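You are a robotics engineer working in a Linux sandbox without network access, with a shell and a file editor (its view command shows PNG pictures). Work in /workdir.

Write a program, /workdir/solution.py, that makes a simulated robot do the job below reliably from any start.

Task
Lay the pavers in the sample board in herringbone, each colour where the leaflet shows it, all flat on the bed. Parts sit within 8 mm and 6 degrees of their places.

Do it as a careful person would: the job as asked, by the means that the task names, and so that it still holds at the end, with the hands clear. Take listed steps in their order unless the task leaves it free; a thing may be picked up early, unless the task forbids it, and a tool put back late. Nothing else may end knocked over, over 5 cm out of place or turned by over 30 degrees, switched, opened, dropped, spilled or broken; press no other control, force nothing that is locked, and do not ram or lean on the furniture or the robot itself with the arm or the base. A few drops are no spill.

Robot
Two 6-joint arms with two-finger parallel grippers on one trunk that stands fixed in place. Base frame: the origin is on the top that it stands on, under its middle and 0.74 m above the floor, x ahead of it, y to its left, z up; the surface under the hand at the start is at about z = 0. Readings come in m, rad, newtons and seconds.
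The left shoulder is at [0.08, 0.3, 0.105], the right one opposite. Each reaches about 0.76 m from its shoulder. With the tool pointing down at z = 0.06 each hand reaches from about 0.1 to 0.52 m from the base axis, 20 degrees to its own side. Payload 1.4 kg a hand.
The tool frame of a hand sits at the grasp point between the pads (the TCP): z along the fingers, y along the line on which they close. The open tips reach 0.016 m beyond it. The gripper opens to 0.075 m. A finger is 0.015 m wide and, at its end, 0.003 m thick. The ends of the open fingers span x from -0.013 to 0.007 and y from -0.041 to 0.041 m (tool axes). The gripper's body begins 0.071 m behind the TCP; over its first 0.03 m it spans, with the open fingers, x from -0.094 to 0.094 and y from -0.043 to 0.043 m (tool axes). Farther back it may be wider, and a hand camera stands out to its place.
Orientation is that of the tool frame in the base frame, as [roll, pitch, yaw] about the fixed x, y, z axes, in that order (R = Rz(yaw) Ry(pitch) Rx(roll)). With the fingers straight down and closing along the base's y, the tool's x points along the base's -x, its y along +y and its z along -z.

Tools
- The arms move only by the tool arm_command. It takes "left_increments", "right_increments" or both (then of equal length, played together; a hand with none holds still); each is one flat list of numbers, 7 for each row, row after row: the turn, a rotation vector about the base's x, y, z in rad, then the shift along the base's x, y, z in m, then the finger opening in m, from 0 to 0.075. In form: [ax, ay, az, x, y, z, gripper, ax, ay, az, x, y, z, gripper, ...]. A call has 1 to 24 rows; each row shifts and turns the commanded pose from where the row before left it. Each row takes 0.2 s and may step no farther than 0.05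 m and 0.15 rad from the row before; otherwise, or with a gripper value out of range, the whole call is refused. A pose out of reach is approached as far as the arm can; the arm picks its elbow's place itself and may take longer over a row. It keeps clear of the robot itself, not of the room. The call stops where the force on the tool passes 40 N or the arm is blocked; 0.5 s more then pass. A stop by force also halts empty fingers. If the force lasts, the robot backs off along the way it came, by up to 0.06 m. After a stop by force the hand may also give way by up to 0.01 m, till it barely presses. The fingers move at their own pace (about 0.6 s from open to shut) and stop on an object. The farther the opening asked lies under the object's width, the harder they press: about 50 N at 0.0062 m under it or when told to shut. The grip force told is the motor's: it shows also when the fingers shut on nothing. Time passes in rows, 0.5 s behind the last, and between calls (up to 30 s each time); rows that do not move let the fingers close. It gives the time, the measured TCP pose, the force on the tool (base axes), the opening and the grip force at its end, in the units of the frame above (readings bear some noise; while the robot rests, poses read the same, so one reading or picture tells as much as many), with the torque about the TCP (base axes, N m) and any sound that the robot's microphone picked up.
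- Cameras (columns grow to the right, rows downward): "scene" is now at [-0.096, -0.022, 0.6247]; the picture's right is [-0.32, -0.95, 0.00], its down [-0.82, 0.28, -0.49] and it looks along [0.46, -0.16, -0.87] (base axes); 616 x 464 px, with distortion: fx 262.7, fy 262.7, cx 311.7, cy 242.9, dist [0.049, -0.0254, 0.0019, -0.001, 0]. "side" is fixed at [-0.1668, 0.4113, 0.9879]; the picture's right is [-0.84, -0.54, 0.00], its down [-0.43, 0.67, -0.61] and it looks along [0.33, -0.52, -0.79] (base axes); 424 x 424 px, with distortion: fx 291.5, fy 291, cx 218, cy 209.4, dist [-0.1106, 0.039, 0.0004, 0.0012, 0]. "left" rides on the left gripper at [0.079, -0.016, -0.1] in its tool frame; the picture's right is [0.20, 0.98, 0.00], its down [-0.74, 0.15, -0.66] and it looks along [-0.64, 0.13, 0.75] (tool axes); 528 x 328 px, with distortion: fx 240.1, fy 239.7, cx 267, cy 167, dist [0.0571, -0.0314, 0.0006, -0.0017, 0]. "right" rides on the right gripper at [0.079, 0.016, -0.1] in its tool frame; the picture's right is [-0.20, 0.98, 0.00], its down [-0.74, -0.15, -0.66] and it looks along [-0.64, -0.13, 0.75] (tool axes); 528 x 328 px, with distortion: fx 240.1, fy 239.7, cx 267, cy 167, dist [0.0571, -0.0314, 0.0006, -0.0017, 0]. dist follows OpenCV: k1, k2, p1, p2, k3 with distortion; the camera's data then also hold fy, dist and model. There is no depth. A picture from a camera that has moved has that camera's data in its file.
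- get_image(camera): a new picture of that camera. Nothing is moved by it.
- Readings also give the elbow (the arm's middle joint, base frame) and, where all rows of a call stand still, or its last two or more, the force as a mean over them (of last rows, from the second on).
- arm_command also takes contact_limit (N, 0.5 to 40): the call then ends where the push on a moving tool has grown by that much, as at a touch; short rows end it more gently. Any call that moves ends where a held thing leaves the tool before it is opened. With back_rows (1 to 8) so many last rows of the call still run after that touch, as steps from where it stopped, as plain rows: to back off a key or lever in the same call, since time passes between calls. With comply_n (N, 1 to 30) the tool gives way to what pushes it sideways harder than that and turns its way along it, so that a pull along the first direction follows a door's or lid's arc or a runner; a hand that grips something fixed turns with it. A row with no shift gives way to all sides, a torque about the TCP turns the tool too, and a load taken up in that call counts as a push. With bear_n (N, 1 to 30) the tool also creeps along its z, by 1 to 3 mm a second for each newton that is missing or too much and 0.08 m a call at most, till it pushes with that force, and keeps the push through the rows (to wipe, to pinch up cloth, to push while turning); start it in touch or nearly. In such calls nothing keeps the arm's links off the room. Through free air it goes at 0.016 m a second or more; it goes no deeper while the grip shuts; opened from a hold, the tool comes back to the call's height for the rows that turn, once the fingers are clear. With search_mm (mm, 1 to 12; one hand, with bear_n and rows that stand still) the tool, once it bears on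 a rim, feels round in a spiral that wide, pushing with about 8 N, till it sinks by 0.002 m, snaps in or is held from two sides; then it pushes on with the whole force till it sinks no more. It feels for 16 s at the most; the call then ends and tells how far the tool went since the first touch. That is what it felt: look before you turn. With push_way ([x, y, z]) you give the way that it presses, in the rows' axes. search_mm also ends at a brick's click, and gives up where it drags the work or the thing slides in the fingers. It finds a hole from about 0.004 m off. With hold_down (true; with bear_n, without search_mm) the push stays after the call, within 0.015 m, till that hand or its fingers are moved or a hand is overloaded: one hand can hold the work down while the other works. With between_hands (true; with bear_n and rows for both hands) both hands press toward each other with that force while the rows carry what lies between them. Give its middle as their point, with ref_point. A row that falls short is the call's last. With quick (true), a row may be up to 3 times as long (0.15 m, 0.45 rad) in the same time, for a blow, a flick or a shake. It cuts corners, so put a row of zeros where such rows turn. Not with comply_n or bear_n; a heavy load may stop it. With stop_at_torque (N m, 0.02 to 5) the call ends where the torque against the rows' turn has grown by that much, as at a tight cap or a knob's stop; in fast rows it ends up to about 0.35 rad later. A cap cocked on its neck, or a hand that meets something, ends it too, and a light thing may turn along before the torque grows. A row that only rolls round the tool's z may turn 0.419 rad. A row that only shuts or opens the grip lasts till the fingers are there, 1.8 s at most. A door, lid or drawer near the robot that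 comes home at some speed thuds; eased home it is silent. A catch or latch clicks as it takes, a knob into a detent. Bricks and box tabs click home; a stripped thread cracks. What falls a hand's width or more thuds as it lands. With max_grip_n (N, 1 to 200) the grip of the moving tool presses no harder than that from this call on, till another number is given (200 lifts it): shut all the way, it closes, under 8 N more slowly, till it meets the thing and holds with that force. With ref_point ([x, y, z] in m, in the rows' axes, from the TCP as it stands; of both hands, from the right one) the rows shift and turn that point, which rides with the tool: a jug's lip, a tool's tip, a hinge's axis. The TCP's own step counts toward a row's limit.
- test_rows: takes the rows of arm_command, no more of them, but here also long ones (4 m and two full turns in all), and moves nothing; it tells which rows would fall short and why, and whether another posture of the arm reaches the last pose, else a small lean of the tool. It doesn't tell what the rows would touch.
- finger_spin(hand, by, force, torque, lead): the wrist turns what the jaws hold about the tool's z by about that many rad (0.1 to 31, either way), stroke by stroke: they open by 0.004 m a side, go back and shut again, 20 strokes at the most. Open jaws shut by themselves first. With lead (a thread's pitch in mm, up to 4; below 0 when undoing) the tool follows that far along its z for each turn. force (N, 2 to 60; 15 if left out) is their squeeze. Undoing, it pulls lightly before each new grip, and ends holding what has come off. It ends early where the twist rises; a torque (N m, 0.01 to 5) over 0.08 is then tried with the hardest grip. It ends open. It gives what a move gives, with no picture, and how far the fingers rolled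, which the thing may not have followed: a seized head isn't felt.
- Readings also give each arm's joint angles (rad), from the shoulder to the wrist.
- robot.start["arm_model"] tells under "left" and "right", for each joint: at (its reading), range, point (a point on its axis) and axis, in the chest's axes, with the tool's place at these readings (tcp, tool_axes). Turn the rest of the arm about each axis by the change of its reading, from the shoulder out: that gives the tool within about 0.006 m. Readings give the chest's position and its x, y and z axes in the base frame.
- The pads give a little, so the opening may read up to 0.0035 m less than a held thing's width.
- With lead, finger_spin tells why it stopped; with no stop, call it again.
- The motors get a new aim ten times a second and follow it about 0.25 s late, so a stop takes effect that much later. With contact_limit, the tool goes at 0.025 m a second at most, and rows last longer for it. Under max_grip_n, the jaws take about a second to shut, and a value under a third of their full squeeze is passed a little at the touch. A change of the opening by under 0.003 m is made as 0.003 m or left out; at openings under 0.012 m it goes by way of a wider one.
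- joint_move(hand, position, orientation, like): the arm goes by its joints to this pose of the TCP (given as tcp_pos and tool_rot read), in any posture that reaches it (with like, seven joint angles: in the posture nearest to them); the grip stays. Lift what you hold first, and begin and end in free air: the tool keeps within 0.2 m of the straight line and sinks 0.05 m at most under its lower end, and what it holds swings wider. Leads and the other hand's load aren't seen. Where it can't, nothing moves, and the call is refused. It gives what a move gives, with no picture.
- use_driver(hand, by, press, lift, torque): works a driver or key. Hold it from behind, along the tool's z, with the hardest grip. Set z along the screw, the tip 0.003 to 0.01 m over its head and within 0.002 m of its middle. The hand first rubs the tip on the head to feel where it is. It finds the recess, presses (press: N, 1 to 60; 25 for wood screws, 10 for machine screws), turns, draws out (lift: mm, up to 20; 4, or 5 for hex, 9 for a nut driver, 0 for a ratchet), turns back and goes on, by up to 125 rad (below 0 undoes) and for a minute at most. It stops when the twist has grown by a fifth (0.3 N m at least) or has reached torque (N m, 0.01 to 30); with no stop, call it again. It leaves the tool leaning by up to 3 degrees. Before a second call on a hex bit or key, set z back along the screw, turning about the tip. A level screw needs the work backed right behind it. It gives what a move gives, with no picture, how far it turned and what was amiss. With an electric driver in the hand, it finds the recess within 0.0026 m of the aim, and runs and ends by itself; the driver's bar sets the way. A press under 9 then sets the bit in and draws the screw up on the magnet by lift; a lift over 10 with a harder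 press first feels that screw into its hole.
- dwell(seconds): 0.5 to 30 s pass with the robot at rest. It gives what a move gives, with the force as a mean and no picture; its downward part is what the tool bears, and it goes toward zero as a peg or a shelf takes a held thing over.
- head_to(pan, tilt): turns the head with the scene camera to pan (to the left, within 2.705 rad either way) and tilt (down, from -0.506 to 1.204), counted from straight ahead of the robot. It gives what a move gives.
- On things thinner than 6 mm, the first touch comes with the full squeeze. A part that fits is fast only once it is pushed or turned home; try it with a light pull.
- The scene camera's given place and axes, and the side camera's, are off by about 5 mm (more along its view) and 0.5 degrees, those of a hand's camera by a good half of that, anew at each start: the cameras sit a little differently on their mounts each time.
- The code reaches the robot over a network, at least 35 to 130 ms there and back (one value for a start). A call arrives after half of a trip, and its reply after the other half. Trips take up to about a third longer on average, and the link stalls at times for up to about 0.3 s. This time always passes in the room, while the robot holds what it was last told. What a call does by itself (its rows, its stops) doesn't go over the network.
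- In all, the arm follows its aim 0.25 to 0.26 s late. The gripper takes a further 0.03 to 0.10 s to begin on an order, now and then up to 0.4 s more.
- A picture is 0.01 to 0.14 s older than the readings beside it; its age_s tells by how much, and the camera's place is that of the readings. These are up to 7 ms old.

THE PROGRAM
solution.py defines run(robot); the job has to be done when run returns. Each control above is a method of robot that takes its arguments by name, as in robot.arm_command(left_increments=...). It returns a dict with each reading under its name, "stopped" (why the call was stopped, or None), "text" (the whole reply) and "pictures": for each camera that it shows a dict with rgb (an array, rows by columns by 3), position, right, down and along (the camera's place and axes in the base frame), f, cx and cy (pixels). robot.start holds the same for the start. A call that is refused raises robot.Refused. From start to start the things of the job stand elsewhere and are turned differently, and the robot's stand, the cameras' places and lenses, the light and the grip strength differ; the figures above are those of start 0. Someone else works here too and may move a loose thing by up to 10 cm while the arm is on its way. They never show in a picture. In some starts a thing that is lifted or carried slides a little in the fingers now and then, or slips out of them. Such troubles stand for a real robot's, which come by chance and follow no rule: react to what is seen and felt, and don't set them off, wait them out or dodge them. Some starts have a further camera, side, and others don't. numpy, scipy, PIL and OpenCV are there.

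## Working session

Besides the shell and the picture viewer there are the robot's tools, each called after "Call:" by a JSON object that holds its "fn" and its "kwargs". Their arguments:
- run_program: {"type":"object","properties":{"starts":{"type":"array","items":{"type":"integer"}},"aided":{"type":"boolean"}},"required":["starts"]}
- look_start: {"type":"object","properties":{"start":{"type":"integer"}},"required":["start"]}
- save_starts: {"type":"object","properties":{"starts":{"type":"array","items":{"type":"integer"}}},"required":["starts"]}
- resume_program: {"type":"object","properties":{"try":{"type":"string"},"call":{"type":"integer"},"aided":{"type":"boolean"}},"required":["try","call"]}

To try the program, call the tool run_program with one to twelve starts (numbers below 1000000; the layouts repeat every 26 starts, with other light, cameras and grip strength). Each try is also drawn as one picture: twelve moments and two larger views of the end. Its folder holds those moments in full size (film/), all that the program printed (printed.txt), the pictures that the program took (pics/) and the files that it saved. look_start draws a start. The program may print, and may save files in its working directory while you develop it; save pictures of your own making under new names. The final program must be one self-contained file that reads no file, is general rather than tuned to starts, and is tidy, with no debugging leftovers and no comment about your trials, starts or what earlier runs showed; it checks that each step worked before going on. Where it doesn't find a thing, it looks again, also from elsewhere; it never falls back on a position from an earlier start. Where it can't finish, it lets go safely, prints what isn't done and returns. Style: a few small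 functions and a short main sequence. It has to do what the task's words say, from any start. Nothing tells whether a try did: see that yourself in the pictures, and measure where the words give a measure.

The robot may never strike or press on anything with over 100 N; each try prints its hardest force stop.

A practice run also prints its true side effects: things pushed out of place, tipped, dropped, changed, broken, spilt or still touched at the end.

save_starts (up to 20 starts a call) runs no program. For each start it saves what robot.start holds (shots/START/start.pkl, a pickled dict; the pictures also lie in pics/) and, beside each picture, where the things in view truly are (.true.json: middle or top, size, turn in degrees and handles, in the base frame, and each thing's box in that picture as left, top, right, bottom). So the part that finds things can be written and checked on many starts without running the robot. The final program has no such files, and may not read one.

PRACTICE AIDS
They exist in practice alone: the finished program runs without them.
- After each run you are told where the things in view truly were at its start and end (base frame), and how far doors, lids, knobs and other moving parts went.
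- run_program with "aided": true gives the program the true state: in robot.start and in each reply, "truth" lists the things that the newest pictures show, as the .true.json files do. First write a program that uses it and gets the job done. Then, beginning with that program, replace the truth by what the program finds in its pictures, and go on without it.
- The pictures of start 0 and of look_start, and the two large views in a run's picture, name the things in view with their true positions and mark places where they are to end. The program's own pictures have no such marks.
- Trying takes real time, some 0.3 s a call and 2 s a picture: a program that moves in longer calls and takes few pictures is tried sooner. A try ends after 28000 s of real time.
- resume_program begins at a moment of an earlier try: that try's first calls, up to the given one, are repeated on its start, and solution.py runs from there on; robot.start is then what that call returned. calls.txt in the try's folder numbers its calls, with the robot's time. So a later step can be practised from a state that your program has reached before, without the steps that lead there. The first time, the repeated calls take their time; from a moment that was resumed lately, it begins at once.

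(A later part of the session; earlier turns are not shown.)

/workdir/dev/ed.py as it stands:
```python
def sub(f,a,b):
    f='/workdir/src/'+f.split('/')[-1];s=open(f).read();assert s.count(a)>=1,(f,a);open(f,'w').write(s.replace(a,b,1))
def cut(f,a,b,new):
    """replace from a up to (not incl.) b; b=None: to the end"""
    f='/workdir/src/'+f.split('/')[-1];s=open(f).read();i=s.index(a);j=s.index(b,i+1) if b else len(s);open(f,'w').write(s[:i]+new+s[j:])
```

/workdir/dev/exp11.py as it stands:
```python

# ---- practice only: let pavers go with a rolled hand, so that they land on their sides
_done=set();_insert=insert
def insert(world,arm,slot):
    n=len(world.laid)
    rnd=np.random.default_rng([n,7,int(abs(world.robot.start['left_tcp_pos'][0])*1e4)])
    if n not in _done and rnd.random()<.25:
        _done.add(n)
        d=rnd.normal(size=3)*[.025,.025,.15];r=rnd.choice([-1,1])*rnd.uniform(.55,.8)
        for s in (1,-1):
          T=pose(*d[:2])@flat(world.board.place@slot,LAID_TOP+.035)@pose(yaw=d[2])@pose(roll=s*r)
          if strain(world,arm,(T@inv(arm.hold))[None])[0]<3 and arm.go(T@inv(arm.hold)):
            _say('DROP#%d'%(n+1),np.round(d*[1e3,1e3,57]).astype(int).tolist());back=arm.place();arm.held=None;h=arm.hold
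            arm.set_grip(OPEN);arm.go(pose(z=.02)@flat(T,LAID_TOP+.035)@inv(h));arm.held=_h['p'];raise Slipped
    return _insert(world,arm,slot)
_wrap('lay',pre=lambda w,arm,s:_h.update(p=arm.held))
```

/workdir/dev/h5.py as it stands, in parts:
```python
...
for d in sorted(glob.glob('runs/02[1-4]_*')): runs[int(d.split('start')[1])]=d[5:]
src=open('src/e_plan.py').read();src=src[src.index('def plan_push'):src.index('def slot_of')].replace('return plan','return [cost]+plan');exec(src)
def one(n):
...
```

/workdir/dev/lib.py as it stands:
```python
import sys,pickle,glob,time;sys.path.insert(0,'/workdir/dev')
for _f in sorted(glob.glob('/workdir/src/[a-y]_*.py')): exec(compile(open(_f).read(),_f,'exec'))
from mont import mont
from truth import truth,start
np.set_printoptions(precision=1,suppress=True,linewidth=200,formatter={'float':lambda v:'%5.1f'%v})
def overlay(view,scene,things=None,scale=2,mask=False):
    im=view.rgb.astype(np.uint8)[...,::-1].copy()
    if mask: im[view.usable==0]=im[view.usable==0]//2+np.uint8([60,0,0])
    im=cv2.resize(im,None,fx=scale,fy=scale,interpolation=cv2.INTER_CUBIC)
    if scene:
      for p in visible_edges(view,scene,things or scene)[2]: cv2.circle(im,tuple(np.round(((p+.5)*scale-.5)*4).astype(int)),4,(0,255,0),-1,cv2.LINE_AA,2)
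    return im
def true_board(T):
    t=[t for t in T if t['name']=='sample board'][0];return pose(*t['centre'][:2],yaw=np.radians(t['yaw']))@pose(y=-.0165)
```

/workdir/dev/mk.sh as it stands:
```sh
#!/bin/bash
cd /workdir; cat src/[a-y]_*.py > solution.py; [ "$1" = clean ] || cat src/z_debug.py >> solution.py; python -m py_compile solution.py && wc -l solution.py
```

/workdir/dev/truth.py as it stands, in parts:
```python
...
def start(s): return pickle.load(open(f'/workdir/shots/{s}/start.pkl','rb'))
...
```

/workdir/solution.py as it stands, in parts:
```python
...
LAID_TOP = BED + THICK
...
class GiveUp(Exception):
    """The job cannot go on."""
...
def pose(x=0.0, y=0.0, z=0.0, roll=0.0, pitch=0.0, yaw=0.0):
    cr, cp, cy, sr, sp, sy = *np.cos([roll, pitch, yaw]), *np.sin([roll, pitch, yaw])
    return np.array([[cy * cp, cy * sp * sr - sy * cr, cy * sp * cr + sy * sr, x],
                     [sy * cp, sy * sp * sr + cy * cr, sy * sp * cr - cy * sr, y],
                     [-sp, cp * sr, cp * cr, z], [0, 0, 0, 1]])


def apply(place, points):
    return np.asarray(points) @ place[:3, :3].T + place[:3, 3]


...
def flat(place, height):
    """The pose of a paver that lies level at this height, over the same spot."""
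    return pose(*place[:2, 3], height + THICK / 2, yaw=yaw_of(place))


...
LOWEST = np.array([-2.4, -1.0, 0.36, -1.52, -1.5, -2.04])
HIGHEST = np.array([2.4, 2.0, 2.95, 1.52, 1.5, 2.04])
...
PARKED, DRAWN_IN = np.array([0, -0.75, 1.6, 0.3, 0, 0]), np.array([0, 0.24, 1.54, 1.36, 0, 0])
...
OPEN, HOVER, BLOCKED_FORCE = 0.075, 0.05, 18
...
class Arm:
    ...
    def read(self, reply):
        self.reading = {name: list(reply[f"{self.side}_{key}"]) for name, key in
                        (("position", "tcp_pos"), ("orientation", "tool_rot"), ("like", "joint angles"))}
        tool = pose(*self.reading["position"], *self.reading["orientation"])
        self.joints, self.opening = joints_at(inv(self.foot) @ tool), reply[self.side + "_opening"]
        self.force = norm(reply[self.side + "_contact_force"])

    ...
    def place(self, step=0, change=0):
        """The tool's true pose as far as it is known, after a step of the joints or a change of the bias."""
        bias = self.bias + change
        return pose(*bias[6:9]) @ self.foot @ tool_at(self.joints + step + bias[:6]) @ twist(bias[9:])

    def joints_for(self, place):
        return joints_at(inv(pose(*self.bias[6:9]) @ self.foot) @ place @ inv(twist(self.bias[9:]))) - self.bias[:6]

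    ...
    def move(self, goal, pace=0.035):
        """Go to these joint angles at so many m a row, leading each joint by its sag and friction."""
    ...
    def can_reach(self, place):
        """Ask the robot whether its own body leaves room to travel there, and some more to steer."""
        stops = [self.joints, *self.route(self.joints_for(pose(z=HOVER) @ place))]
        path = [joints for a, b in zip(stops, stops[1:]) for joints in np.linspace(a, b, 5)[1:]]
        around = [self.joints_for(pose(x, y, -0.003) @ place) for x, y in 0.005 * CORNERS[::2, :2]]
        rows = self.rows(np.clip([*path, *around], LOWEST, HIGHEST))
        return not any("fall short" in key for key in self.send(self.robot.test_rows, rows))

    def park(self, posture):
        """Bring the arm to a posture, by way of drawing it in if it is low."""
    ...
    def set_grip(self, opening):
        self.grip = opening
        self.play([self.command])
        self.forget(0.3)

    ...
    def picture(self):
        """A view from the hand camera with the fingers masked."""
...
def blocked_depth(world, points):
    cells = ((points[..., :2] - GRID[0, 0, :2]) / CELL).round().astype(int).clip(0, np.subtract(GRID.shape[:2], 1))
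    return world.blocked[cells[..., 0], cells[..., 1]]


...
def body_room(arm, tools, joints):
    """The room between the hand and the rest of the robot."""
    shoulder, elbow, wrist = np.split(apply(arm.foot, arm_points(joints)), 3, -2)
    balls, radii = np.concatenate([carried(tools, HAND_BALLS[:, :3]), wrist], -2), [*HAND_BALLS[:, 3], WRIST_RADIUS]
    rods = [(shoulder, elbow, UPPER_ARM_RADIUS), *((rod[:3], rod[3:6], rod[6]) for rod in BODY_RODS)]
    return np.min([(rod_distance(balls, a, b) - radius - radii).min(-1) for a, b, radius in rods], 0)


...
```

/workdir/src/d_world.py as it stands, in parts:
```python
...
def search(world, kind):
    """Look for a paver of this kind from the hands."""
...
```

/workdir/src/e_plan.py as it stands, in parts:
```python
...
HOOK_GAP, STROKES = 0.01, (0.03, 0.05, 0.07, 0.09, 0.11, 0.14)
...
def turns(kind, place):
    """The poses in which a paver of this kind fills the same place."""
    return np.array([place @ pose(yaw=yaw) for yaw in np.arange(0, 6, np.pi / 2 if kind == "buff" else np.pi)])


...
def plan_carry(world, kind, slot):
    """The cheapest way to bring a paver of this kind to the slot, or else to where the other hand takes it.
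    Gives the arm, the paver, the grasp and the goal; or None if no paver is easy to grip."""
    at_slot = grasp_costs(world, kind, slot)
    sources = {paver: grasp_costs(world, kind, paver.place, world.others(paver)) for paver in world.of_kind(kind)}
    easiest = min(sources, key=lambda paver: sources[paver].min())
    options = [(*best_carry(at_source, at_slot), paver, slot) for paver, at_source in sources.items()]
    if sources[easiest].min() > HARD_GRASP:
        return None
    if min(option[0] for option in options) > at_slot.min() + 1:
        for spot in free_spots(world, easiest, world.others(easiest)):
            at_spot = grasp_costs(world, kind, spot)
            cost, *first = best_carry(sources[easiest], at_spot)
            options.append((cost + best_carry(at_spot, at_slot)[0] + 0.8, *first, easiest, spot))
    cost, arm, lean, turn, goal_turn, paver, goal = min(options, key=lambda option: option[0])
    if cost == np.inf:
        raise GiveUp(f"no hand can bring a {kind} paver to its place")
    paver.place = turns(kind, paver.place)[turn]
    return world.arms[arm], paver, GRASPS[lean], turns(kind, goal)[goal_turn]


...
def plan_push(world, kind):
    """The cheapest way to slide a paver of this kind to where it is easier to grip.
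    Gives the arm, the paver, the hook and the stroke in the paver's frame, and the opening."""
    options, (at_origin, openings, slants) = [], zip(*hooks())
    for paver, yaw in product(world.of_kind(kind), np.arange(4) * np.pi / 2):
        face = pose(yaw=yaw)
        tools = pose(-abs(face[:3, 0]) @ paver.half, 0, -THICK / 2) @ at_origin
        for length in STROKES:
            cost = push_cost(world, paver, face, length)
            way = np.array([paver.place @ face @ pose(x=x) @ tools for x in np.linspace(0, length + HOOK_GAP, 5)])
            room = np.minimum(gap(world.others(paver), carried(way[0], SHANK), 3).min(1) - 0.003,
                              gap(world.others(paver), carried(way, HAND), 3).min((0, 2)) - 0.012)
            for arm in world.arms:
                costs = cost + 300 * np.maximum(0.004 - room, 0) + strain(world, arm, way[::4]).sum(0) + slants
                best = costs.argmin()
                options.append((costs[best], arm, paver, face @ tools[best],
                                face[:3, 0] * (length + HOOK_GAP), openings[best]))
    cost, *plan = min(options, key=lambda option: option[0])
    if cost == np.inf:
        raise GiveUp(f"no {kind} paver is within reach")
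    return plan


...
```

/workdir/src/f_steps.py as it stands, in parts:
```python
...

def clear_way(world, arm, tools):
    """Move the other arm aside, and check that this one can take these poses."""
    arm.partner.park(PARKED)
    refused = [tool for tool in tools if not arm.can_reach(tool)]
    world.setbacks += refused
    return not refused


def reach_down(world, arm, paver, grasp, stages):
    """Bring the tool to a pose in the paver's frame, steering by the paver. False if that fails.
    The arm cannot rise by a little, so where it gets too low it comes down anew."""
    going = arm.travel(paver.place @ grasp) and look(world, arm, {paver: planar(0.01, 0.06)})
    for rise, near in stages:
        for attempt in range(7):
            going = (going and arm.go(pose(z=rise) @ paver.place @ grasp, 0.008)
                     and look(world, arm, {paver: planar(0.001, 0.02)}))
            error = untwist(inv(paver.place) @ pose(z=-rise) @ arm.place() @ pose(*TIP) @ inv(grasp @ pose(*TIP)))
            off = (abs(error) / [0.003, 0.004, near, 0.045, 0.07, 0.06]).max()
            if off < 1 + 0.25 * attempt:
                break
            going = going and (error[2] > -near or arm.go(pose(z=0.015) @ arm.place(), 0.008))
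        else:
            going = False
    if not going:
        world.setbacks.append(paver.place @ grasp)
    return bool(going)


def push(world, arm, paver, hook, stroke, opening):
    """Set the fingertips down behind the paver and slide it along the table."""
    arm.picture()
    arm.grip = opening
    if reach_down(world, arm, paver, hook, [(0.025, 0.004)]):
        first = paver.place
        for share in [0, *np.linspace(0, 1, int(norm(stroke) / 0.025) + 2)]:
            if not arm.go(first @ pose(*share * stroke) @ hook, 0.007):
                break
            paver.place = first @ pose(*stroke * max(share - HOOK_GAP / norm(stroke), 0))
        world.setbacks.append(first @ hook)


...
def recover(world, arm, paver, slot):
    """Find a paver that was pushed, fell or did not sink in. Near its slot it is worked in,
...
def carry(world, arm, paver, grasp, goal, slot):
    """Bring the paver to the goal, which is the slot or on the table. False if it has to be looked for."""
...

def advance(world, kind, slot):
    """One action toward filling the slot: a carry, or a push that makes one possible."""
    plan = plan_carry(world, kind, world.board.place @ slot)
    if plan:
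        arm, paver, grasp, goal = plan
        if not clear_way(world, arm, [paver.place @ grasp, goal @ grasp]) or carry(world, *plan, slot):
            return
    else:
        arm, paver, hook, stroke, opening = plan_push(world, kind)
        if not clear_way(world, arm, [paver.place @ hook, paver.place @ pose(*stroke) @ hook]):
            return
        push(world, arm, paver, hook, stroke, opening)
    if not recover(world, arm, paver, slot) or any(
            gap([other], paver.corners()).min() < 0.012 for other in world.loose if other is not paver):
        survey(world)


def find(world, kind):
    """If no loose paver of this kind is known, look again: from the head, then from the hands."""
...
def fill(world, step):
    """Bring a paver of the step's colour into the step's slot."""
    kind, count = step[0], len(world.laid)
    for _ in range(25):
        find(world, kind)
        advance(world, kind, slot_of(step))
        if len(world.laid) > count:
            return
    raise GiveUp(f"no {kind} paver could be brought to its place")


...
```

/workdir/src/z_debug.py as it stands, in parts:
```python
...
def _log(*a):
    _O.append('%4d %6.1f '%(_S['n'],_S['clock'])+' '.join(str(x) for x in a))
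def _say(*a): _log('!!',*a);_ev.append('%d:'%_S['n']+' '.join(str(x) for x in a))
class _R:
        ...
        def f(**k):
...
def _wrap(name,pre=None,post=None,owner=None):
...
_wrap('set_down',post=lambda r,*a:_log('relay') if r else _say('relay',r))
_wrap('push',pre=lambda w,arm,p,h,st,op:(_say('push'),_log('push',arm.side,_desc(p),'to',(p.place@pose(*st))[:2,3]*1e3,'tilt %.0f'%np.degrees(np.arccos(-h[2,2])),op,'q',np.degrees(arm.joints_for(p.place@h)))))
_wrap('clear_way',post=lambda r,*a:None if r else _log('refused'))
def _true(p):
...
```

Call:
{"fn": "run_program", "kwargs": {"starts": [0], "aided": true}}

```text
start 0: the program ran to its end; ended at 907 s after 400 calls; force stops 0; side effects: none; picture: runs/025_start0/film.png
truly, at the start (base frame, m): sample board middle [0.332, -0.264, 0.013], turned -89.0 degrees; clay paver middle [0.109, 0.116, 0.013], turned -75.0 degrees; clay paver middle [0.292, -0.546, 0.013], turned -3.0 degrees; clay paver middle [0.363, 0.022, 0.013], turned 29.0 degrees; clay paver middle [0.455, -0.494, 0.013], turned -8.0 degrees; clay paver middle [0.045, -0.122, 0.013], turned -117.0 degrees; clay paver middle [0.018, -0.523, 0.013], turned 82.0 degrees; clay paver middle [0.561, 0.102, 0.013], turned 111.0 degrees; clay paver middle [0.303, -0.634, 0.013], turned -22.0 degrees; clay paver middle [0.505, 0.216, 0.013], turned 162.0 degrees; clay paver middle [0.533, -0.602, 0.013], turned 177.0 degrees; half paver middle [0.141, -0.199, 0.013], turned 62.0 degrees; half paver middle [0.4, -0.772, 0.013], turned -75.0 degrees; half paver middle [0.231, 0.066, 0.013], turned 87.0 degrees; half paver middle [0.504, -0.691, 0.013], turned 14.0 degrees; box of joint sand middle [0.668, 0.31, 0.085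], turned -81.0 degrees
truly, at the end (base frame, m): sample board middle [0.332, -0.264, 0.013], turned -89.0 degrees; clay paver middle [0.109, 0.116, 0.013], turned -75.0 degrees; clay paver middle [0.292, -0.546, 0.013], turned -3.0 degrees; clay paver middle [0.363, 0.022, 0.013], turned 29.0 degrees; clay paver middle [0.455, -0.494, 0.013], turned -8.0 degrees; clay paver middle [0.045, -0.122, 0.013], turned -117.0 degrees; clay paver middle [0.018, -0.523, 0.013], turned 82.0 degrees; clay paver middle [0.561, 0.102, 0.013], turned 111.0 degrees; clay paver middle [0.303, -0.634, 0.013], turned -22.0 degrees; clay paver middle [0.505, 0.216, 0.013], turned 162.0 degrees; clay paver middle [0.533, -0.602, 0.013], turned 177.0 degrees; half paver middle [0.141, -0.199, 0.013], turned 62.0 degrees; half paver middle [0.4, -0.772, 0.013], turned -75.0 degrees; half paver middle [0.231, 0.066, 0.013], turned 87.0 degrees; half paver middle [0.504, -0.691, 0.013], turned 14.0 degrees
red [0.079, 0.006, 1.518]  l(0.07,-0.13) carry
buff [0.158, -0.301, 0.681] xxxxx r(0.13,-0.32)x r(0.11,-0.34)xxxxxxxxxxxxxxxxxxxxxxxxxxxxxxxxxxxxx
buff [0.038, -0.17, -0.052]  carry
dark [0.08, -0.049, 1.344]  l(0.11,0.09) carry
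dark [0.163, -0.266, 0.873] xxxxxxxxxxxxxxxxxxxxxxxxxxxxxxxxxxxxxx r(0.14,-0.29) r(0.12,-0.31)xx r(0.11,-0.33) no dark paver is within reach
dark [0.043, 0.075, 2.985] xxxxxxxxxxx r(0.18,0.05) carry
red [0.141, 0.177, 1.012]  r(0.11,0.13) carry
buff [0.065, -0.161, 0.89]  l(0.17,-0.25) carry
buff [0.037, -0.085, 0.89] x l(0.13,0.02) carry
buff [0.155, 0.241, -0.035] x r(0.15,0.13) carry
dark [0.132, -0.185, 1.571] xxxxxxxxxxxxxxxxxxxxxx r(0.13,-0.12) carry
buff [0.14, -0.257, 0.035] xxxx l(0.14,-0.12) carry
buff [0.134, -0.241, 0.035] xxxxxxxxxxxxxxxxxxxxxxxxxxxxxxxxxxxxxxxxxxxxx
buff [0.141, -0.25, 0.035] x l(0.14,-0.11) carry
red [0.116, -0.169, 2.112]  l(0.09,-0.13) carry
buff [0.174, 0.283, 1.187] xxxxxx l(0.19,0.33) carry
dark [0.087, -0.148, -0.035]  l(0.23,-0.15) carry
dark [0.066, -0.145, -0.035]  l(0.21,-0.15) carry
red [0.079, 0.016, 1.71]  l(0.10,-0.12) carry
red [0.089, -0.019, 1.71]  r(0.10,-0.13) carry
red [0.016, -0.146, 1.78]  carry
red [0.002, -0.144, 1.78]  l(0.14,-0.11) carry
buff [0.16, -0.304, -0.419] x r(0.10,-0.43) carry
cpu 874;
```

```bash
cd /workdir; python - <<'E'
exec(open('dev/ed.py').read())
sub('e_plan.py','''    Gives the arm, the paver, the grasp and the goal; or None if no paver is easy to grip."""''','''    Gives the arm, the paver, the grasp, the goal and the opening; or None if no paver is easy to grip."""''')
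sub('e_plan.py','GRASPS[lean], turns(kind, goal)[goal_turn]\n','GRASPS[lean], turns(kind, goal)[goal_turn], OPEN\n')
sub('e_plan.py','''    Gives the arm, the paver, the hook and the stroke in the paver's frame, and the opening."""''','''    Gives the arm, the paver, the hook in the paver's frame, where that frame goes, and the opening."""''')
sub('e_plan.py','''                options.append((costs[best], arm, paver, face @ tools[best],
                                face[:3, 0] * (length + HOOK_GAP), openings[best]))''','''                goal = paver.place @ pose(*face[:3, 0] * (length + HOOK_GAP))
                options.append((costs[best], arm, paver, face @ tools[best], goal, openings[best]))''')
cut('f_steps.py','def clear_way','def reach_down','''def next_plan(world, kind, slot):
    """A carry, or a push that makes one possible, for which there is room with the other arm aside."""
    for _ in range(60):
        arm, paver, grasp, goal, _ = plan = plan_carry(world, kind, slot) or plan_push(world, kind)
        arm.partner.park(PARKED)
        refused = [tool for tool in (paver.place @ grasp, goal @ grasp) if not arm.can_reach(tool)]
        if not refused:
            return plan
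        world.setbacks += refused
    raise GiveUp(f"the robot's own body is in the way to the {kind} pavers")


''')
sub('f_steps.py','''def push(world, arm, paver, hook, stroke, opening):
    """Set the fingertips down behind the paver and slide it along the table."""
    arm.picture()
    arm.grip = opening
''','''def push(world, arm, paver, hook, goal, opening):
    """Set the fingertips down behind the paver and slide it along the table."""
    arm.picture()
    arm.grip, stroke = opening, apply(inv(paver.place), goal[:3, 3])
''')
cut('f_steps.py','def advance','    if not recover(world, arm, paver, slot) or any','''def advance(world, kind, slot):
    """One action toward filling the slot. Unless it ends as planned, see where the paver is."""
    arm, paver, grasp, goal, opening = next_plan(world, kind, world.board.place @ slot)
    if opening < OPEN:
        push(world, arm, paver, grasp, goal, opening)
    elif carry(world, arm, paver, grasp, goal, slot):
        return
''')
sub('f_steps.py','for _ in range(25):\n        find(','for _ in range(20):\n        find(')
sub('z_debug.py',"'to',(p.place@pose(*st))[:2,3]*1e3","'to',st[:2,3]*1e3")
sub('z_debug.py',"_wrap('clear_way',post=lambda r,*a:None if r else _log('refused'))","_wrap('can_reach',owner=Arm,post=lambda r,*a:None if r else _say('refused'))")
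E
dev/mk.sh; cat dev/exp11.py >> solution.py
```

```text
1521 solution.py
```

```bash
cd /workdir; python dev/score.py runs/024_* 2>&1 | cut -c1-200; cat dev/score.py
```

```text
s/024_start0 max dist 82.1 yaw 1.0 z 25.0 tilt 0.0 mean dist 12.3
s/024_start1 max dist 81.8 yaw 30.0 z 42.0 tilt 39.0 mean dist 12.5
/024_start11 max dist 5.3 yaw 2.0 z 25.0 tilt 0.0 mean dist 2.8
/024_start12 max dist 3.8 yaw 1.0 z 25.0 tilt 0.0 mean dist 1.8
s/024_start2 max dist 3.3 yaw 2.0 z 25.0 tilt 0.0 mean dist 1.8
/024_start20 max dist 4.4 yaw 1.0 z 25.0 tilt 0.0 mean dist 2.1
s/024_start5 max dist 4.2 yaw 2.0 z 25.0 tilt 0.0 mean dist 1.9
s/024_start6 max dist 14.0 yaw 7.0 z 35.0 tilt 180.0 mean dist 2.4
exec(open('dev/lib.py').read())
# aided runs: true offsets of the laid pavers from their nominal places (last truth of each thing)
for d in sys.argv[1:]:
    L=pickle.load(open(d+'/log.pkl','rb'));T=[]
    for n in range(len(L)-1,max(len(L)-120,0),-1):
        for t in L[n][2].get('truth',[]):
            if not any(norm(np.subtract(t['centre'],o['centre']))<.02 and t['name']==o['name'] for o in T): T.append(t)
    B=true_board(T);out=[]
    for s in PATTERN:
        nom=B@slot_of((*s[:3],0,0));t=min([t for t in T if 'paver' in t['name']],key=lambda t:norm(np.subtract(t['centre'],nom[:3,3])))
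        out.append((norm(np.subtract(t['centre'],nom[:3,3])[:2])*1e3,abs((t['yaw']-np.degrees(yaw_of(nom))+45)%90-45),t['centre'][2]*1e3,t['tilt']))
    o=np.array(out);print(d[-12:],'max dist %.1f yaw %.1f z %.1f tilt %.1f'%tuple(o.max(0)),'mean dist %.1f'%o[:,0].mean())
```

```bash
cd /workdir; cat > dev/h6.py <<'E'
import re,glob,pickle,numpy as np
for d in sorted(glob.glob('runs/018_*')+glob.glob('runs/02[1-4]_*')):
    T=open(d+'/trace.txt').read().split('\n');I=[i for i,l in enumerate(T) if 'held thing left' in l]
    if not I: continue
    L=pickle.load(open(d+'/log.pkl','rb'))
    for i in I:
        n=int(T[i].split()[0]);nm,k,o=L[n];side=list(k)[0].split('_')[0]
        if k[side+'_increments'][6]>0: continue
        p=np.array(o[side+'_tcp_pos']);f=[l for l in T[i:i+12] if 'fallen' in l and 'true' in l]
        if not f: print(d[5:],n,p,'?');continue
        t=np.array(re.search(r'true\((.*?),tilt',f[0])[1].split(','),float)
        print(d[5:],n,np.round(p*1e3),'rows',len(k[side+'_increments'])//7,'dist %.0f'%(np.linalg.norm(t[:2]-p[:2])*1e3),'z',t[2],re.search(r'tilt (\d+)\)',f[0])[1],f[0].split()[4][:4])
E
python dev/h6.py
```

```text
018_start13 41 [ 66. 648. 103.] rows 3 dist 23 z 0.013 0 buff
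018_start13 159 [319. 603.  88.] rows 9 dist 11 z 0.013 0 dark
018_start13 606 [118.  37.  84.] rows 9 dist 22 z 0.013 0 dark
018_start13 836 [332. 158. 123.] rows 17 dist 58 z 0.031 169 buff
018_start7 160 [388. 334. 138.] rows 5 dist 9 z 0.013 0 dark
021_start0 136 [ 304. -629.   81.] rows 9 dist 8 z 0.013 0 dark
021_start17 173 [342. 400. 134.] rows 6 dist 72 z 0.013 0 buff
021_start19 567 [247.  61. 132.] rows 7 dist 58 z 0.026 17 red(
021_start21 393 [473. 571.  97.] rows 9 dist 7 z 0.013 0 red(
021_start21 414 [477. 578. 104.] rows 9 dist 14 z 0.013 0 red(
021_start21 830 [377. 631.  90.] rows 9 dist 9 z 0.013 0 buff
021_start25 834 [ 338. -662.   92.] rows 9 dist 2 z 0.013 0 buff
022_start17 222 [225. 459.  96.] rows 9 dist 10 z 0.013 0 red(
022_start17 419 [ 433. -133.   76.] rows 9 dist 6 z 0.013 0 red(
022_start18 471 [386. -68. 173.] rows 6 dist 46 z 0.013 0 red(
022_start18 628 [ 324. -270.   76.] rows 9 dist 6 z 0.013 0 dark
022_start8 735 [290.  78. 130.] rows 11 dist 84 z 0.013 0 buff
022_start9 805 [ -26. -199.  100.] rows 9 dist 48 z 0.013 0 buff
023_start14 343 [400. 401. 125.] rows 8 dist 56 z 0.013 0 red(
023_start3 893 [396. 382. 138.] rows 14 dist 29 z 0.026 16 dark
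023_start3 1383 [368. 131. 120.] rows 10 dist 33 z 0.03 22 dark
023_start3 1405 [344. 152. 141.] rows 4 dist 9 z 0.033 27 dark
023_start7 579 [ 315. -353.   89.] rows 9 dist 9 z 0.013 0 dark
024_start0 285 [ 294. -537.   94.] rows 9 dist 10 z 0.013 0 red(
024_start0 452 [169. -34.  76.] rows 9 dist 9 z 0.013 0 dark
024_start0 777 [168. -36.  96.] rows 9 dist 14 z 0.013 0 dark
024_start0 874 [ 298. -528.  142.] rows 8 dist 51 z 0.013 0 dark
```

```bash
cd /workdir; cat > dev/exp13.py <<'E'

# ---- practice only: let pavers go with a rolled hand, so that they land on their sides (table and board)
_done=set();_insert=insert;_pick=pick
def _roll_off(world,arm,at,rnd,tag):
    r=rnd.choice([-1,1])*rnd.uniform(1.0,1.3);h=arm.hold;p=arm.held
    for s in (1,-1):
        T=at@pose(roll=s*r)
        q=arm.joints_for(T@inv(h))
        if (q>LOWEST+.1).all() and (q<HIGHEST-.1).all() and blocked_depth(world,apply(T@inv(h),[[0,0,-.25],[.1,0,-.1],[-.1,0,-.1]])).max()<.005 and body_room(arm,T@inv(h),q)>.03:
            back=arm.joints
            arm.move(arm.joints_for(pose(z=.03)@T@inv(h)),.02);arm.move(q,.02)
            _say('DROP',tag,len(world.laid)+1);arm.held=None;arm.set_grip(OPEN)
            arm.move(arm.joints_for(pose(z=.07)@T@inv(h)),.02);arm.move(arm.joints_for(pose(z=.03)@at@inv(h)),.02);arm.held=p;raise Slipped
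def _rnd(world,k): return np.random.default_rng([len(world.laid),k,int(abs(world.robot.start['left_tcp_pos'][0])*1e4)])
def insert(world,arm,slot):
    n=len(world.laid);rnd=_rnd(world,7)
    if n not in _done and rnd.random()<.2:
        _done.add(n);d=rnd.normal(size=3)*[.025,.025,.15]
        _roll_off(world,arm,pose(*d[:2])@flat(world.board.place@slot,LAID_TOP+.035)@pose(yaw=d[2]),rnd,'board')
    return _insert(world,arm,slot)
def pick(world,arm,paver,grasp):
    ok=_pick(world,arm,paver,grasp);n=len(world.laid);rnd=_rnd(world,8)
    if ok and n not in _done and rnd.random()<.2:
        _done.add(n);_roll_off(world,arm,flat(arm.place()@arm.hold,.05),rnd,'table')
    return ok
E
dev/mk.sh; cat dev/exp13.py >> solution.py
```

```text
1521 solution.py
```

Call:
{"fn": "run_program", "kwargs": {"starts": [1,3,6,7,9,16,17,23], "aided": true}}

```text
start 1: the program ran to its end; ended at 1570 s after 1108 calls; force stops 0; side effects: none; picture: runs/026_start1/film.png
truly, at the start (base frame, m): sample board middle [0.368, -0.247, 0.013], turned 177.0 degrees; clay paver middle [0.377, 0.121, 0.013], turned -22.0 degrees; clay paver middle [0.346, -0.541, 0.013], turned -164.0 degrees; clay paver middle [0.492, -0.025, 0.013], turned 95.0 degrees; clay paver middle [0.457, -0.439, 0.013], turned -3.0 degrees; clay paver middle [0.207, 0.259, 0.013], turned -107.0 degrees; clay paver middle [0.131, -0.552, 0.013], turned 0.0 degrees; clay paver middle [0.114, -0.01, 0.013], turned 76.0 degrees; clay paver middle [0.261, -0.673, 0.013], turned -30.0 degrees; clay paver middle [0.365, 0.347, 0.013], turned 151.0 degrees; clay paver middle [0.577, -0.532, 0.013], turned -26.0 degrees; half paver middle [0.308, -0.018, 0.013], turned -156.0 degrees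; half paver middle [0.243, -0.45, 0.013], turned -50.0 degrees; half paver middle [0.517, 0.25, 0.013], turned -83.0 degrees; half paver middle [0.51, -0.707, 0.013], turned 11.0 degrees; box of joint sand middle [0.718, 0.36, 0.085], turned -81.0 degrees
truly, at the end (base frame, m): sample board middle [0.368, -0.247, 0.013], turned 177.0 degrees; clay paver middle [0.471, -0.161, 0.025], turned -2.0 degrees; clay paver middle [0.369, -0.259, 0.025], turned 177.0 degrees; clay paver middle [0.424, -0.211, 0.025], turned 178.0 degrees; clay paver middle [0.317, -0.307, 0.025], turned -3.0 degrees; clay paver middle [0.269, -0.148, 0.025], turned -3.0 degrees; clay paver middle [0.499, -0.238, 0.025], turned -93.0 degrees; clay paver middle [0.291, -0.23, 0.025], turned -93.0 degrees; clay paver middle [0.444, -0.287, 0.025], turned -93.0 degrees; clay paver middle [0.238, -0.278, 0.025], turned 87.0 degrees; clay paver middle [0.345, -0.18, 0.025], turned 88.0 degrees; half paver middle [0.493, -0.315, 0.025], turned 177.0 degrees; half paver middle [0.392, -0.31, 0.025], turned 177.0 degrees; half paver middle [0.396, -0.154, 0.025], turned -92.0 degrees; half paver middle [0.241, -0.202, 0.025], turned -4.0 degrees
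cpu 181; 24:survey 14 + 0; 410:DROP board 8; 418:nudge; 440:nudge; 463:not seated; 463:nudge; 491:recover True; 545:DROP board 9; 553:nudge; 580:recover True; 587:pick failed; 599:recover True; 643:push; 664:recover True; 776:DROP board 12; 788:topple; 810:recover True; 831:pick failed; 836:topple; 858:recover True; 894:insert False; 927:push; 953:recover True; 1056:insert False; 1069:insert False

start 3: the program ran to its end; ended at 1164 s after 860 calls; force stops 0; side effects: none; picture: runs/026_start3/film.png
truly, at the start (base frame, m): sample board middle [0.377, 0.016, 0.013], turned 179.0 degrees; clay paver middle [0.263, 0.256, 0.013], turned 164.0 degrees; clay paver middle [0.338, -0.261, 0.013], turned 106.0 degrees; clay paver middle [0.307, 0.512, 0.013], turned 59.0 degrees; clay paver middle [0.457, -0.222, 0.013], turned 24.0 degrees; clay paver middle [0.596, 0.304, 0.013], turned -151.0 degrees; clay paver middle [0.196, -0.426, 0.013], turned 180.0 degrees; clay paver middle [0.253, 0.372, 0.013], turned -15.0 degrees; clay paver middle [0.345, -0.469, 0.013], turned -134.0 degrees; clay paver middle [0.442, 0.297, 0.013], turned 32.0 degrees; clay paver middle [0.589, -0.341, 0.013], turned -179.0 degrees; half paver middle [0.076, 0.114, 0.013], turned 123.0 degrees; half paver middle [0.219, -0.339, 0.013], turned 39.0 degrees; half paver middle [0.433, 0.471, 0.013], turned 73.0 degrees; half paver middle [0.525, -0.43, 0.013], turned 151.0 degrees; leaflet middle [0.689, 0.01, 0.133], turned -88.0 degrees
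truly, at the end (base frame, m): sample board middle [0.377, 0.016, 0.013], turned 179.0 degrees; clay paver middle [0.483, 0.106, 0.025], turned 178.0 degrees; clay paver middle [0.328, -0.045, 0.025], turned -2.0 degrees; clay paver middle [0.431, 0.056, 0.025], turned -1.0 degrees; clay paver middle [0.379, 0.006, 0.025], turned -1.0 degrees; clay paver middle [0.275, 0.111, 0.025], turned -180.0 degrees; clay paver middle [0.3, 0.034, 0.025], turned -91.0 degrees; clay paver middle [0.508, 0.029, 0.025], turned 88.0 degrees; clay paver middle [0.455, -0.021, 0.025], turned -91.0 degrees; clay paver middle [0.247, -0.015, 0.025], turned -91.0 degrees; clay paver middle [0.352, 0.083, 0.025], turned -91.0 degrees; half paver middle [0.407, 0.108, 0.025], turned 88.0 degrees; half paver middle [0.248, 0.061, 0.025], turned 89.0 degrees; half paver middle [0.404, -0.047, 0.025], turned -2.0 degrees; half paver middle [0.505, -0.047, 0.025], turned 179.0 degrees
cpu 95; 24:survey 14 + 0; 113:left hand  row 1 (row 1: the arm can't take that pose from this po; 114:left hand  row 2 (row 2: joint 4 at its end (1 is at the shoulder); 252:slid [ -3.1  -1.2]; 299:DROP table 6; 307:recover True; 375:slid [ -4.2  -0.7]; 420:slid [ -5.9  -0.3]; 452:pick failed; 457:recover True; 471:STOP  the held thing left the tool; the commanded pose is now the; 476:recover True; 579:slid [ -6.5  -2.2]; 604:push; 627:recover True; 654:slid [ -6.3  -3.5]; 791:push; 812:recover True

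start 6: the program ran to its end; ended at 1256 s after 950 calls; force stops 0; side effects: none; picture: runs/026_start6/film.png
truly, at the start (base frame, m): sample board middle [0.26, 0.013, 0.013], turned -88.0 degrees; clay paver middle [0.491, -0.071, 0.013], turned 18.0 degrees; clay paver middle [0.327, -0.375, 0.013], turned 62.0 degrees; clay paver middle [0.508, 0.403, 0.013], turned 134.0 degrees; clay paver middle [0.46, -0.189, 0.013], turned 94.0 degrees; clay paver middle [0.583, 0.283, 0.013], turned 170.0 degrees; clay paver middle [0.319, -0.248, 0.013], turned -17.0 degrees; clay paver middle [0.176, 0.279, 0.013], turned 118.0 degrees; clay paver middle [0.198, -0.373, 0.013], turned -156.0 degrees; clay paver middle [0.506, 0.094, 0.013], turned 159.0 degrees; clay paver middle [0.55, -0.341, 0.013], turned 101.0 degrees; half paver middle [0.343, 0.348, 0.013], turned -162.0 degrees; half paver middle [0.371, -0.478, 0.013], turned -89.0 degrees; half paver middle [0.43, 0.529, 0.013], turned -76.0 degrees; leaflet middle [0.687, -0.032, 0.133], turned -89.0 degrees; box of joint sand middle [0.718, 0.56, 0.085], turned -81.0 degrees
truly, at the end (base frame, m): sample board middle [0.26, 0.013, 0.013], turned -88.0 degrees; clay paver middle [0.163, 0.112, 0.025], turned 92.0 degrees; clay paver middle [0.324, -0.031, 0.025], turned 92.0 degrees; clay paver middle [0.218, 0.065, 0.025], turned 91.0 degrees; clay paver middle [0.272, 0.018, 0.025], turned -88.0 degrees; clay paver middle [0.17, -0.094, 0.025], turned 92.0 degrees; clay paver middle [0.295, 0.094, 0.025], turned 2.0 degrees; clay paver middle [0.196, -0.015, 0.025], turned 5.0 degrees; clay paver middle [0.3, -0.115, 0.025], turned -178.0 degrees; clay paver middle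 [0.241, 0.143, 0.025], turned -178.0 degrees; clay paver middle [0.248, -0.061, 0.025], turned -175.0 degrees; half paver middle [0.318, 0.145, 0.025], turned -178.0 degrees; half paver middle [0.166, 0.034, 0.025], turned -88.0 degrees; half paver middle [0.322, 0.045, 0.025], turned 92.0 degrees; half paver middle [0.224, -0.118, 0.025], turned -179.0 degrees
cpu 128; 24:survey 14 + 0; 45:DROP board 1; 53:topple; 75:recover True; 98:survey 14 + 0; 100:push; 120:recover True; 168:pick failed; 173:recover True; 250:DROP board 3; 259:not seated; 259:nudge; 292:recover True; 781:push; 805:recover True; 841:lower: lost 0.0493; 841:insert False; 878:push; 899:recover True

start 7: the program ran to its end; ended at 1566 s after 1129 calls; force stops 0; side effects: none; picture: runs/026_start7/film.png
truly, at the start (base frame, m): sample board middle [0.398, 0.099, 0.013], turned 86.0 degrees; clay paver middle [0.174, 0.072, 0.013], turned -20.0 degrees; clay paver middle [0.166, -0.333, 0.013], turned 78.0 degrees; clay paver middle [0.195, 0.457, 0.013], turned -100.0 degrees; clay paver middle [0.548, -0.337, 0.013], turned 25.0 degrees; clay paver middle [0.592, 0.383, 0.013], turned -39.0 degrees; clay paver middle [0.167, -0.071, 0.013], turned -102.0 degrees; clay paver middle [0.475, 0.375, 0.013], turned -85.0 degrees; clay paver middle [0.309, -0.348, 0.013], turned -21.0 degrees; clay paver middle [0.393, 0.606, 0.013], turned -176.0 degrees; clay paver middle [0.416, -0.223, 0.013], turned 116.0 degrees; half paver middle [0.166, 0.215, 0.013], turned 40.0 degrees; half paver middle [0.263, -0.237, 0.013], turned 150.0 degrees; half paver middle [0.445, 0.486, 0.013], turned 124.0 degrees; half paver middle [0.441, -0.33, 0.013], turned -32.0 degrees
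truly, at the end (base frame, m): sample board middle [0.398, 0.099, 0.013], turned 86.0 degrees; clay paver middle [0.339, 0.155, 0.025], turned -95.0 degrees; clay paver middle [0.499, 0.193, 0.025], turned 85.0 degrees; clay paver middle [0.388, 0.101, 0.025], turned 85.0 degrees; clay paver middle [0.434, 0.044, 0.025], turned -95.0 degrees; clay paver middle [0.484, -0.011, 0.025], turned 85.0 degrees; clay paver middle [0.356, 0.027, 0.025], turned -5.0 degrees; clay paver middle [0.372, 0.231, 0.025], turned 177.0 degrees; clay paver middle [0.468, 0.12, 0.025], turned -5.0 degrees; clay paver middle [0.421, 0.174, 0.025], turned 175.0 degrees; clay paver middle [0.403, -0.029, 0.025], turned -6.0 degrees; half paver middle [0.487, 0.065, 0.025], turned 85.0 degrees; half paver middle [0.327, -0.025, 0.025], turned 85.0 degrees; half paver middle [0.333, 0.08, 0.025], turned -95.0 degrees; half paver middle [0.448, 0.223, 0.025], turned -5.0 degrees
cpu 130; 24:survey 14 + 0; 85:slid [ -3.7  -1.3]; 177:DROP table 4; 185:recover True; 205:slid [ -3.5  -3.3]; 408:lower: lost 0.0497; 408:insert False; 416:lay failed; 454:survey 7 + 7; 535:push; 558:recover True; 574:STOP  the held thing left the tool; the commanded pose is now the; 579:recover True; 604:DROP table 9; 612:recover True; 614:push; 639:recover True; 667:slid [ -8.4  -1.6]; 747:DROP board 10; 755:nudge; 777:nudge; 806:recover True; 1019:push; 1041:recover True

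start 9: the program ran to its end; ended at 1426 s after 1046 calls; force stops 0; side effects: none; picture: runs/026_start9/film.png
truly, at the start (base frame, m): sample board middle [0.33, -0.156, 0.013], turned -88.0 degrees; clay paver middle [0.126, -0.015, 0.013], turned -110.0 degrees; clay paver middle [0.095, -0.486, 0.013], turned 100.0 degrees; clay paver middle [0.269, 0.229, 0.013], turned -143.0 degrees; clay paver middle [0.431, -0.467, 0.013], turned 2.0 degrees; clay paver middle [0.591, 0.096, 0.013], turned 70.0 degrees; clay paver middle [0.3, -0.414, 0.013], turned -115.0 degrees; clay paver middle [0.236, 0.102, 0.013], turned 0.0 degrees; clay paver middle [0.221, -0.623, 0.013], turned -43.0 degrees; clay paver middle [0.417, 0.274, 0.013], turned -150.0 degrees; clay paver middle [0.577, -0.57, 0.013], turned 77.0 degrees; half paver middle [0.136, 0.116, 0.013], turned 18.0 degrees; half paver middle [0.068, -0.155, 0.013], turned 102.0 degrees; half paver middle [0.356, 0.119, 0.013], turned -26.0 degrees; half paver middle [0.342, -0.651, 0.013], turned 22.0 degrees; leaflet middle [0.608, -0.252, 0.133], turned -93.0 degrees
truly, at the end (base frame, m): sample board middle [0.33, -0.156, 0.013], turned -88.0 degrees; clay paver middle [0.34, -0.153, 0.025], turned -87.0 degrees; clay paver middle [0.233, -0.055, 0.025], turned -88.0 degrees; clay paver middle [0.286, -0.103, 0.025], turned 91.0 degrees; clay paver middle [0.394, -0.201, 0.025], turned 92.0 degrees; clay paver middle [0.241, -0.262, 0.025], turned 91.0 degrees; clay paver middle [0.372, -0.284, 0.025], turned -178.0 degrees; clay paver middle [0.309, -0.027, 0.025], turned 2.0 degrees; clay paver middle [0.362, -0.076, 0.025], turned 2.0 degrees; clay paver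 middle [0.319, -0.231, 0.025], turned -176.0 degrees; clay paver middle [0.262, -0.183, 0.025], turned 3.0 degrees; half paver middle [0.387, -0.024, 0.025], turned -89.0 degrees; half paver middle [0.296, -0.284, 0.025], turned -88.0 degrees; half paver middle [0.235, -0.134, 0.025], turned 93.0 degrees; half paver middle [0.389, -0.125, 0.025], turned 93.0 degrees
cpu 111; 24:survey 14 + 0; 43:STOP  the held thing left the tool; the commanded pose is now the; 43:heard thud; 48:recover True; 474:slid [ -3.4  -5.3]; 596:push; 620:recover True; 637:DROP table 11; 645:recover True; 647:push; 669:recover True; 745:DROP board 12; 753:recover True; 796:refused; 800:refused; 803:push; 827:recover True; 844:STOP  the held thing left the tool; the commanded pose is now the; 849:recover True; 890:lower: lost 0.0493; 890:insert False; 938:push; 962:recover True; 984:slid [ -4.0  -1.0]

start 16: the program ran to its end; ended at 1164 s after 891 calls; force stops 0; side effects: none; picture: runs/026_start16/film.png
truly, at the start (base frame, m): sample board middle [0.342, 0.209, 0.013], turned -92.0 degrees; clay paver middle [0.332, 0.463, 0.013], turned -108.0 degrees; clay paver middle [0.127, 0.074, 0.013], turned 47.0 degrees; clay paver middle [0.126, 0.494, 0.013], turned -169.0 degrees; clay paver middle [0.29, -0.292, 0.013], turned -63.0 degrees; clay paver middle [0.384, 0.612, 0.013], turned 93.0 degrees; clay paver middle [0.169, -0.117, 0.013], turned 90.0 degrees; clay paver middle [0.256, 0.662, 0.013], turned -152.0 degrees; clay paver middle [0.416, -0.222, 0.013], turned -98.0 degrees; clay paver middle [0.464, 0.505, 0.013], turned 3.0 degrees; clay paver middle [0.531, -0.148, 0.013], turned 45.0 degrees; half paver middle [0.138, 0.177, 0.013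], turned 90.0 degrees; half paver middle [0.393, -0.084, 0.013], turned -161.0 degrees; half paver middle [0.484, 0.658, 0.013], turned 77.0 degrees; half paver middle [0.532, -0.262, 0.013], turned -19.0 degrees
truly, at the end (base frame, m): sample board middle [0.342, 0.209, 0.013], turned -92.0 degrees; clay paver middle [0.354, 0.212, 0.025], turned 87.0 degrees; clay paver middle [0.252, 0.313, 0.025], turned 88.0 degrees; clay paver middle [0.403, 0.159, 0.025], turned 88.0 degrees; clay paver middle [0.246, 0.108, 0.025], turned 88.0 degrees; clay paver middle [0.305, 0.264, 0.025], turned -92.0 degrees; clay paver middle [0.381, 0.287, 0.025], turned 178.0 degrees; clay paver middle [0.329, 0.34, 0.025], turned 178.0 degrees; clay paver middle [0.324, 0.133, 0.025], turned 180.0 degrees; clay paver middle [0.374, 0.078, 0.025], turned -2.0 degrees; clay paver middle [0.274, 0.184, 0.025], turned 179.0 degrees; half paver middle [0.406, 0.235, 0.025], turned -2.0 degrees; half paver middle [0.405, 0.337, 0.025], turned -91.0 degrees; half paver middle [0.298, 0.082, 0.025], turned -92.0 degrees; half paver middle [0.25, 0.237, 0.025], turned -1.0 degrees
cpu 83; 24:survey 14 + 0; 184:slid [  3.1  -1.3]; 470:slid [  3.4  -6.0]; 472:DROP board 10; 480:recover True; 555:DROP table 11; 563:recover True; 571:pick failed; 576:recover True; 578:push; 597:recover True; 768:push; 791:recover True

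start 17: the program ran to its end; ended at 1316 s after 962 calls; force stops 0; side effects: none; picture: runs/026_start17/film.png
truly, at the start (base frame, m): sample board middle [0.381, 0.088, 0.013], turned -86.0 degrees; clay paver middle [0.179, 0.358, 0.013], turned -166.0 degrees; clay paver middle [0.392, -0.277, 0.013], turned 87.0 degrees; clay paver middle [0.235, 0.456, 0.013], turned -177.0 degrees; clay paver middle [0.431, -0.139, 0.013], turned -1.0 degrees; clay paver middle [0.557, 0.439, 0.013], turned -71.0 degrees; clay paver middle [0.124, 0.017, 0.013], turned 39.0 degrees; clay paver middle [0.333, 0.362, 0.013], turned 167.0 degrees; clay paver middle [0.492, -0.397, 0.013], turned -172.0 degrees; clay paver middle [0.48, 0.327, 0.013], turned 2.0 degrees; clay paver middle [0.551, -0.285, 0.013], turned 35.0 degrees; half paver middle [0.367, 0.447, 0.013], turned -164.0 degrees; half paver middle [0.187, -0.192, 0.013], turned -178.0 degrees; half paver middle [0.453, 0.48, 0.013], turned 158.0 degrees; half paver middle [0.301, -0.184, 0.013], turned -97.0 degrees; leaflet middle [0.671, 0.036, 0.133], turned -85.0 degrees
truly, at the end (base frame, m): sample board middle [0.381, 0.088, 0.013], turned -86.0 degrees; clay paver middle [0.294, -0.021, 0.025], turned -87.0 degrees; clay paver middle [0.392, 0.091, 0.025], turned -87.0 degrees; clay paver middle [0.447, 0.043, 0.025], turned 93.0 degrees; clay paver middle [0.335, 0.138, 0.025], turned -86.0 degrees; clay paver middle [0.281, 0.186, 0.025], turned 94.0 degrees; clay paver middle [0.315, 0.06, 0.025], turned 4.0 degrees; clay paver middle [0.413, 0.169, 0.025], turned -176.0 degrees; clay paver middle [0.422, -0.036, 0.025], turned -177.0 degrees; clay paver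 middle [0.357, 0.216, 0.025], turned 3.0 degrees; clay paver middle [0.371, 0.012, 0.025], turned 4.0 degrees; half paver middle [0.435, 0.22, 0.025], turned 94.0 degrees; half paver middle [0.346, -0.043, 0.025], turned 93.0 degrees; half paver middle [0.442, 0.12, 0.025], turned 4.0 degrees; half paver middle [0.286, 0.109, 0.025], turned -176.0 degrees
cpu 96; 24:survey 13 + 0; 45:DROP board 1; 53:nudge; 74:nudge; 103:recover True; 120:DROP table 2; 128:recover True; 440:DROP board 7; 449:not seated; 449:nudge; 478:recover True; 540:slid [ -3.8  -1.2]; 567:push; 588:recover True; 608:slid [ -4.8  -1.2]; 759:DROP board 12; 767:recover True; 880:survey 0 + 13; 885:search 1

start 23: the program ran to its end; ended at 1335 s after 1007 calls; force stops 0; side effects: none; picture: runs/026_start23/film.png
truly, at the start (base frame, m): sample board middle [0.397, -0.214, 0.013], turned -96.0 degrees; clay paver middle [0.064, 0.145, 0.013], turned -154.0 degrees; clay paver middle [0.268, -0.518, 0.013], turned 4.0 degrees; clay paver middle [0.313, 0.27, 0.013], turned 45.0 degrees; clay paver middle [0.492, -0.73, 0.013], turned 53.0 degrees; clay paver middle [0.349, 0.015, 0.013], turned -179.0 degrees; clay paver middle [0.307, -0.445, 0.013], turned 3.0 degrees; clay paver middle [0.168, 0.021, 0.013], turned -153.0 degrees; clay paver middle [0.127, -0.586, 0.013], turned 53.0 degrees; clay paver middle [0.341, 0.128, 0.013], turned 33.0 degrees; clay paver middle [0.439, -0.553, 0.013], turned 36.0 degrees; half paver middle [0.125, -0.168, 0.013], turned -102.0 degrees; half paver middle [0.194, -0.377, 0.013], turned -98.0 degrees; half paver middle [0.556, 0.205, 0.013], turned -102.0 degrees; half paver middle [0.261, -0.684, 0.013], turned 74.0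 degrees; box of joint sand middle [0.718, 0.36, 0.085], turned -81.0 degrees
truly, at the end (base frame, m): sample board middle [0.397, -0.214, 0.013], turned -96.0 degrees; clay paver middle [0.293, -0.305, 0.025], turned 84.0 degrees; clay paver middle [0.407, -0.213, 0.025], turned -97.0 degrees; clay paver middle [0.362, -0.155, 0.025], turned 83.0 degrees; clay paver middle [0.314, -0.101, 0.025], turned 84.0 degrees; clay paver middle [0.453, -0.271, 0.025], turned -96.0 degrees; clay paver middle [0.419, -0.346, 0.025], turned -6.0 degrees; clay paver middle [0.44, -0.14, 0.025], turned 173.0 degrees; clay paver middle [0.393, -0.082, 0.025], turned 174.0 degrees; clay paver middle [0.326, -0.232, 0.025], turned -6.0 degrees; clay paver middle [0.373, -0.288, 0.025], turned 173.0 degrees; half paver middle [0.341, -0.335, 0.025], turned 84.0 degrees; half paver middle [0.46, -0.195, 0.025], turned -97.0 degrees; half paver middle [0.308, -0.179, 0.025], turned 174.0 degrees; half paver middle [0.472, -0.091, 0.025], turned 173.0 degrees
cpu 116; 24:survey 14 + 0; 43:lower: lost 0.0496; 43:insert False; 46:lower: lost 0.0496; 46:insert False; 49:lower: lost 0.0496; 49:insert False; 51:lay failed; 89:survey 14 + 0; 391:DROP table 7; 399:recover True; 526:push; 548:recover True; 571:survey 6 + 8; 573:push; 595:recover True; 827:slid [  3.5   2.1]; 902:push; 925:recover True
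```

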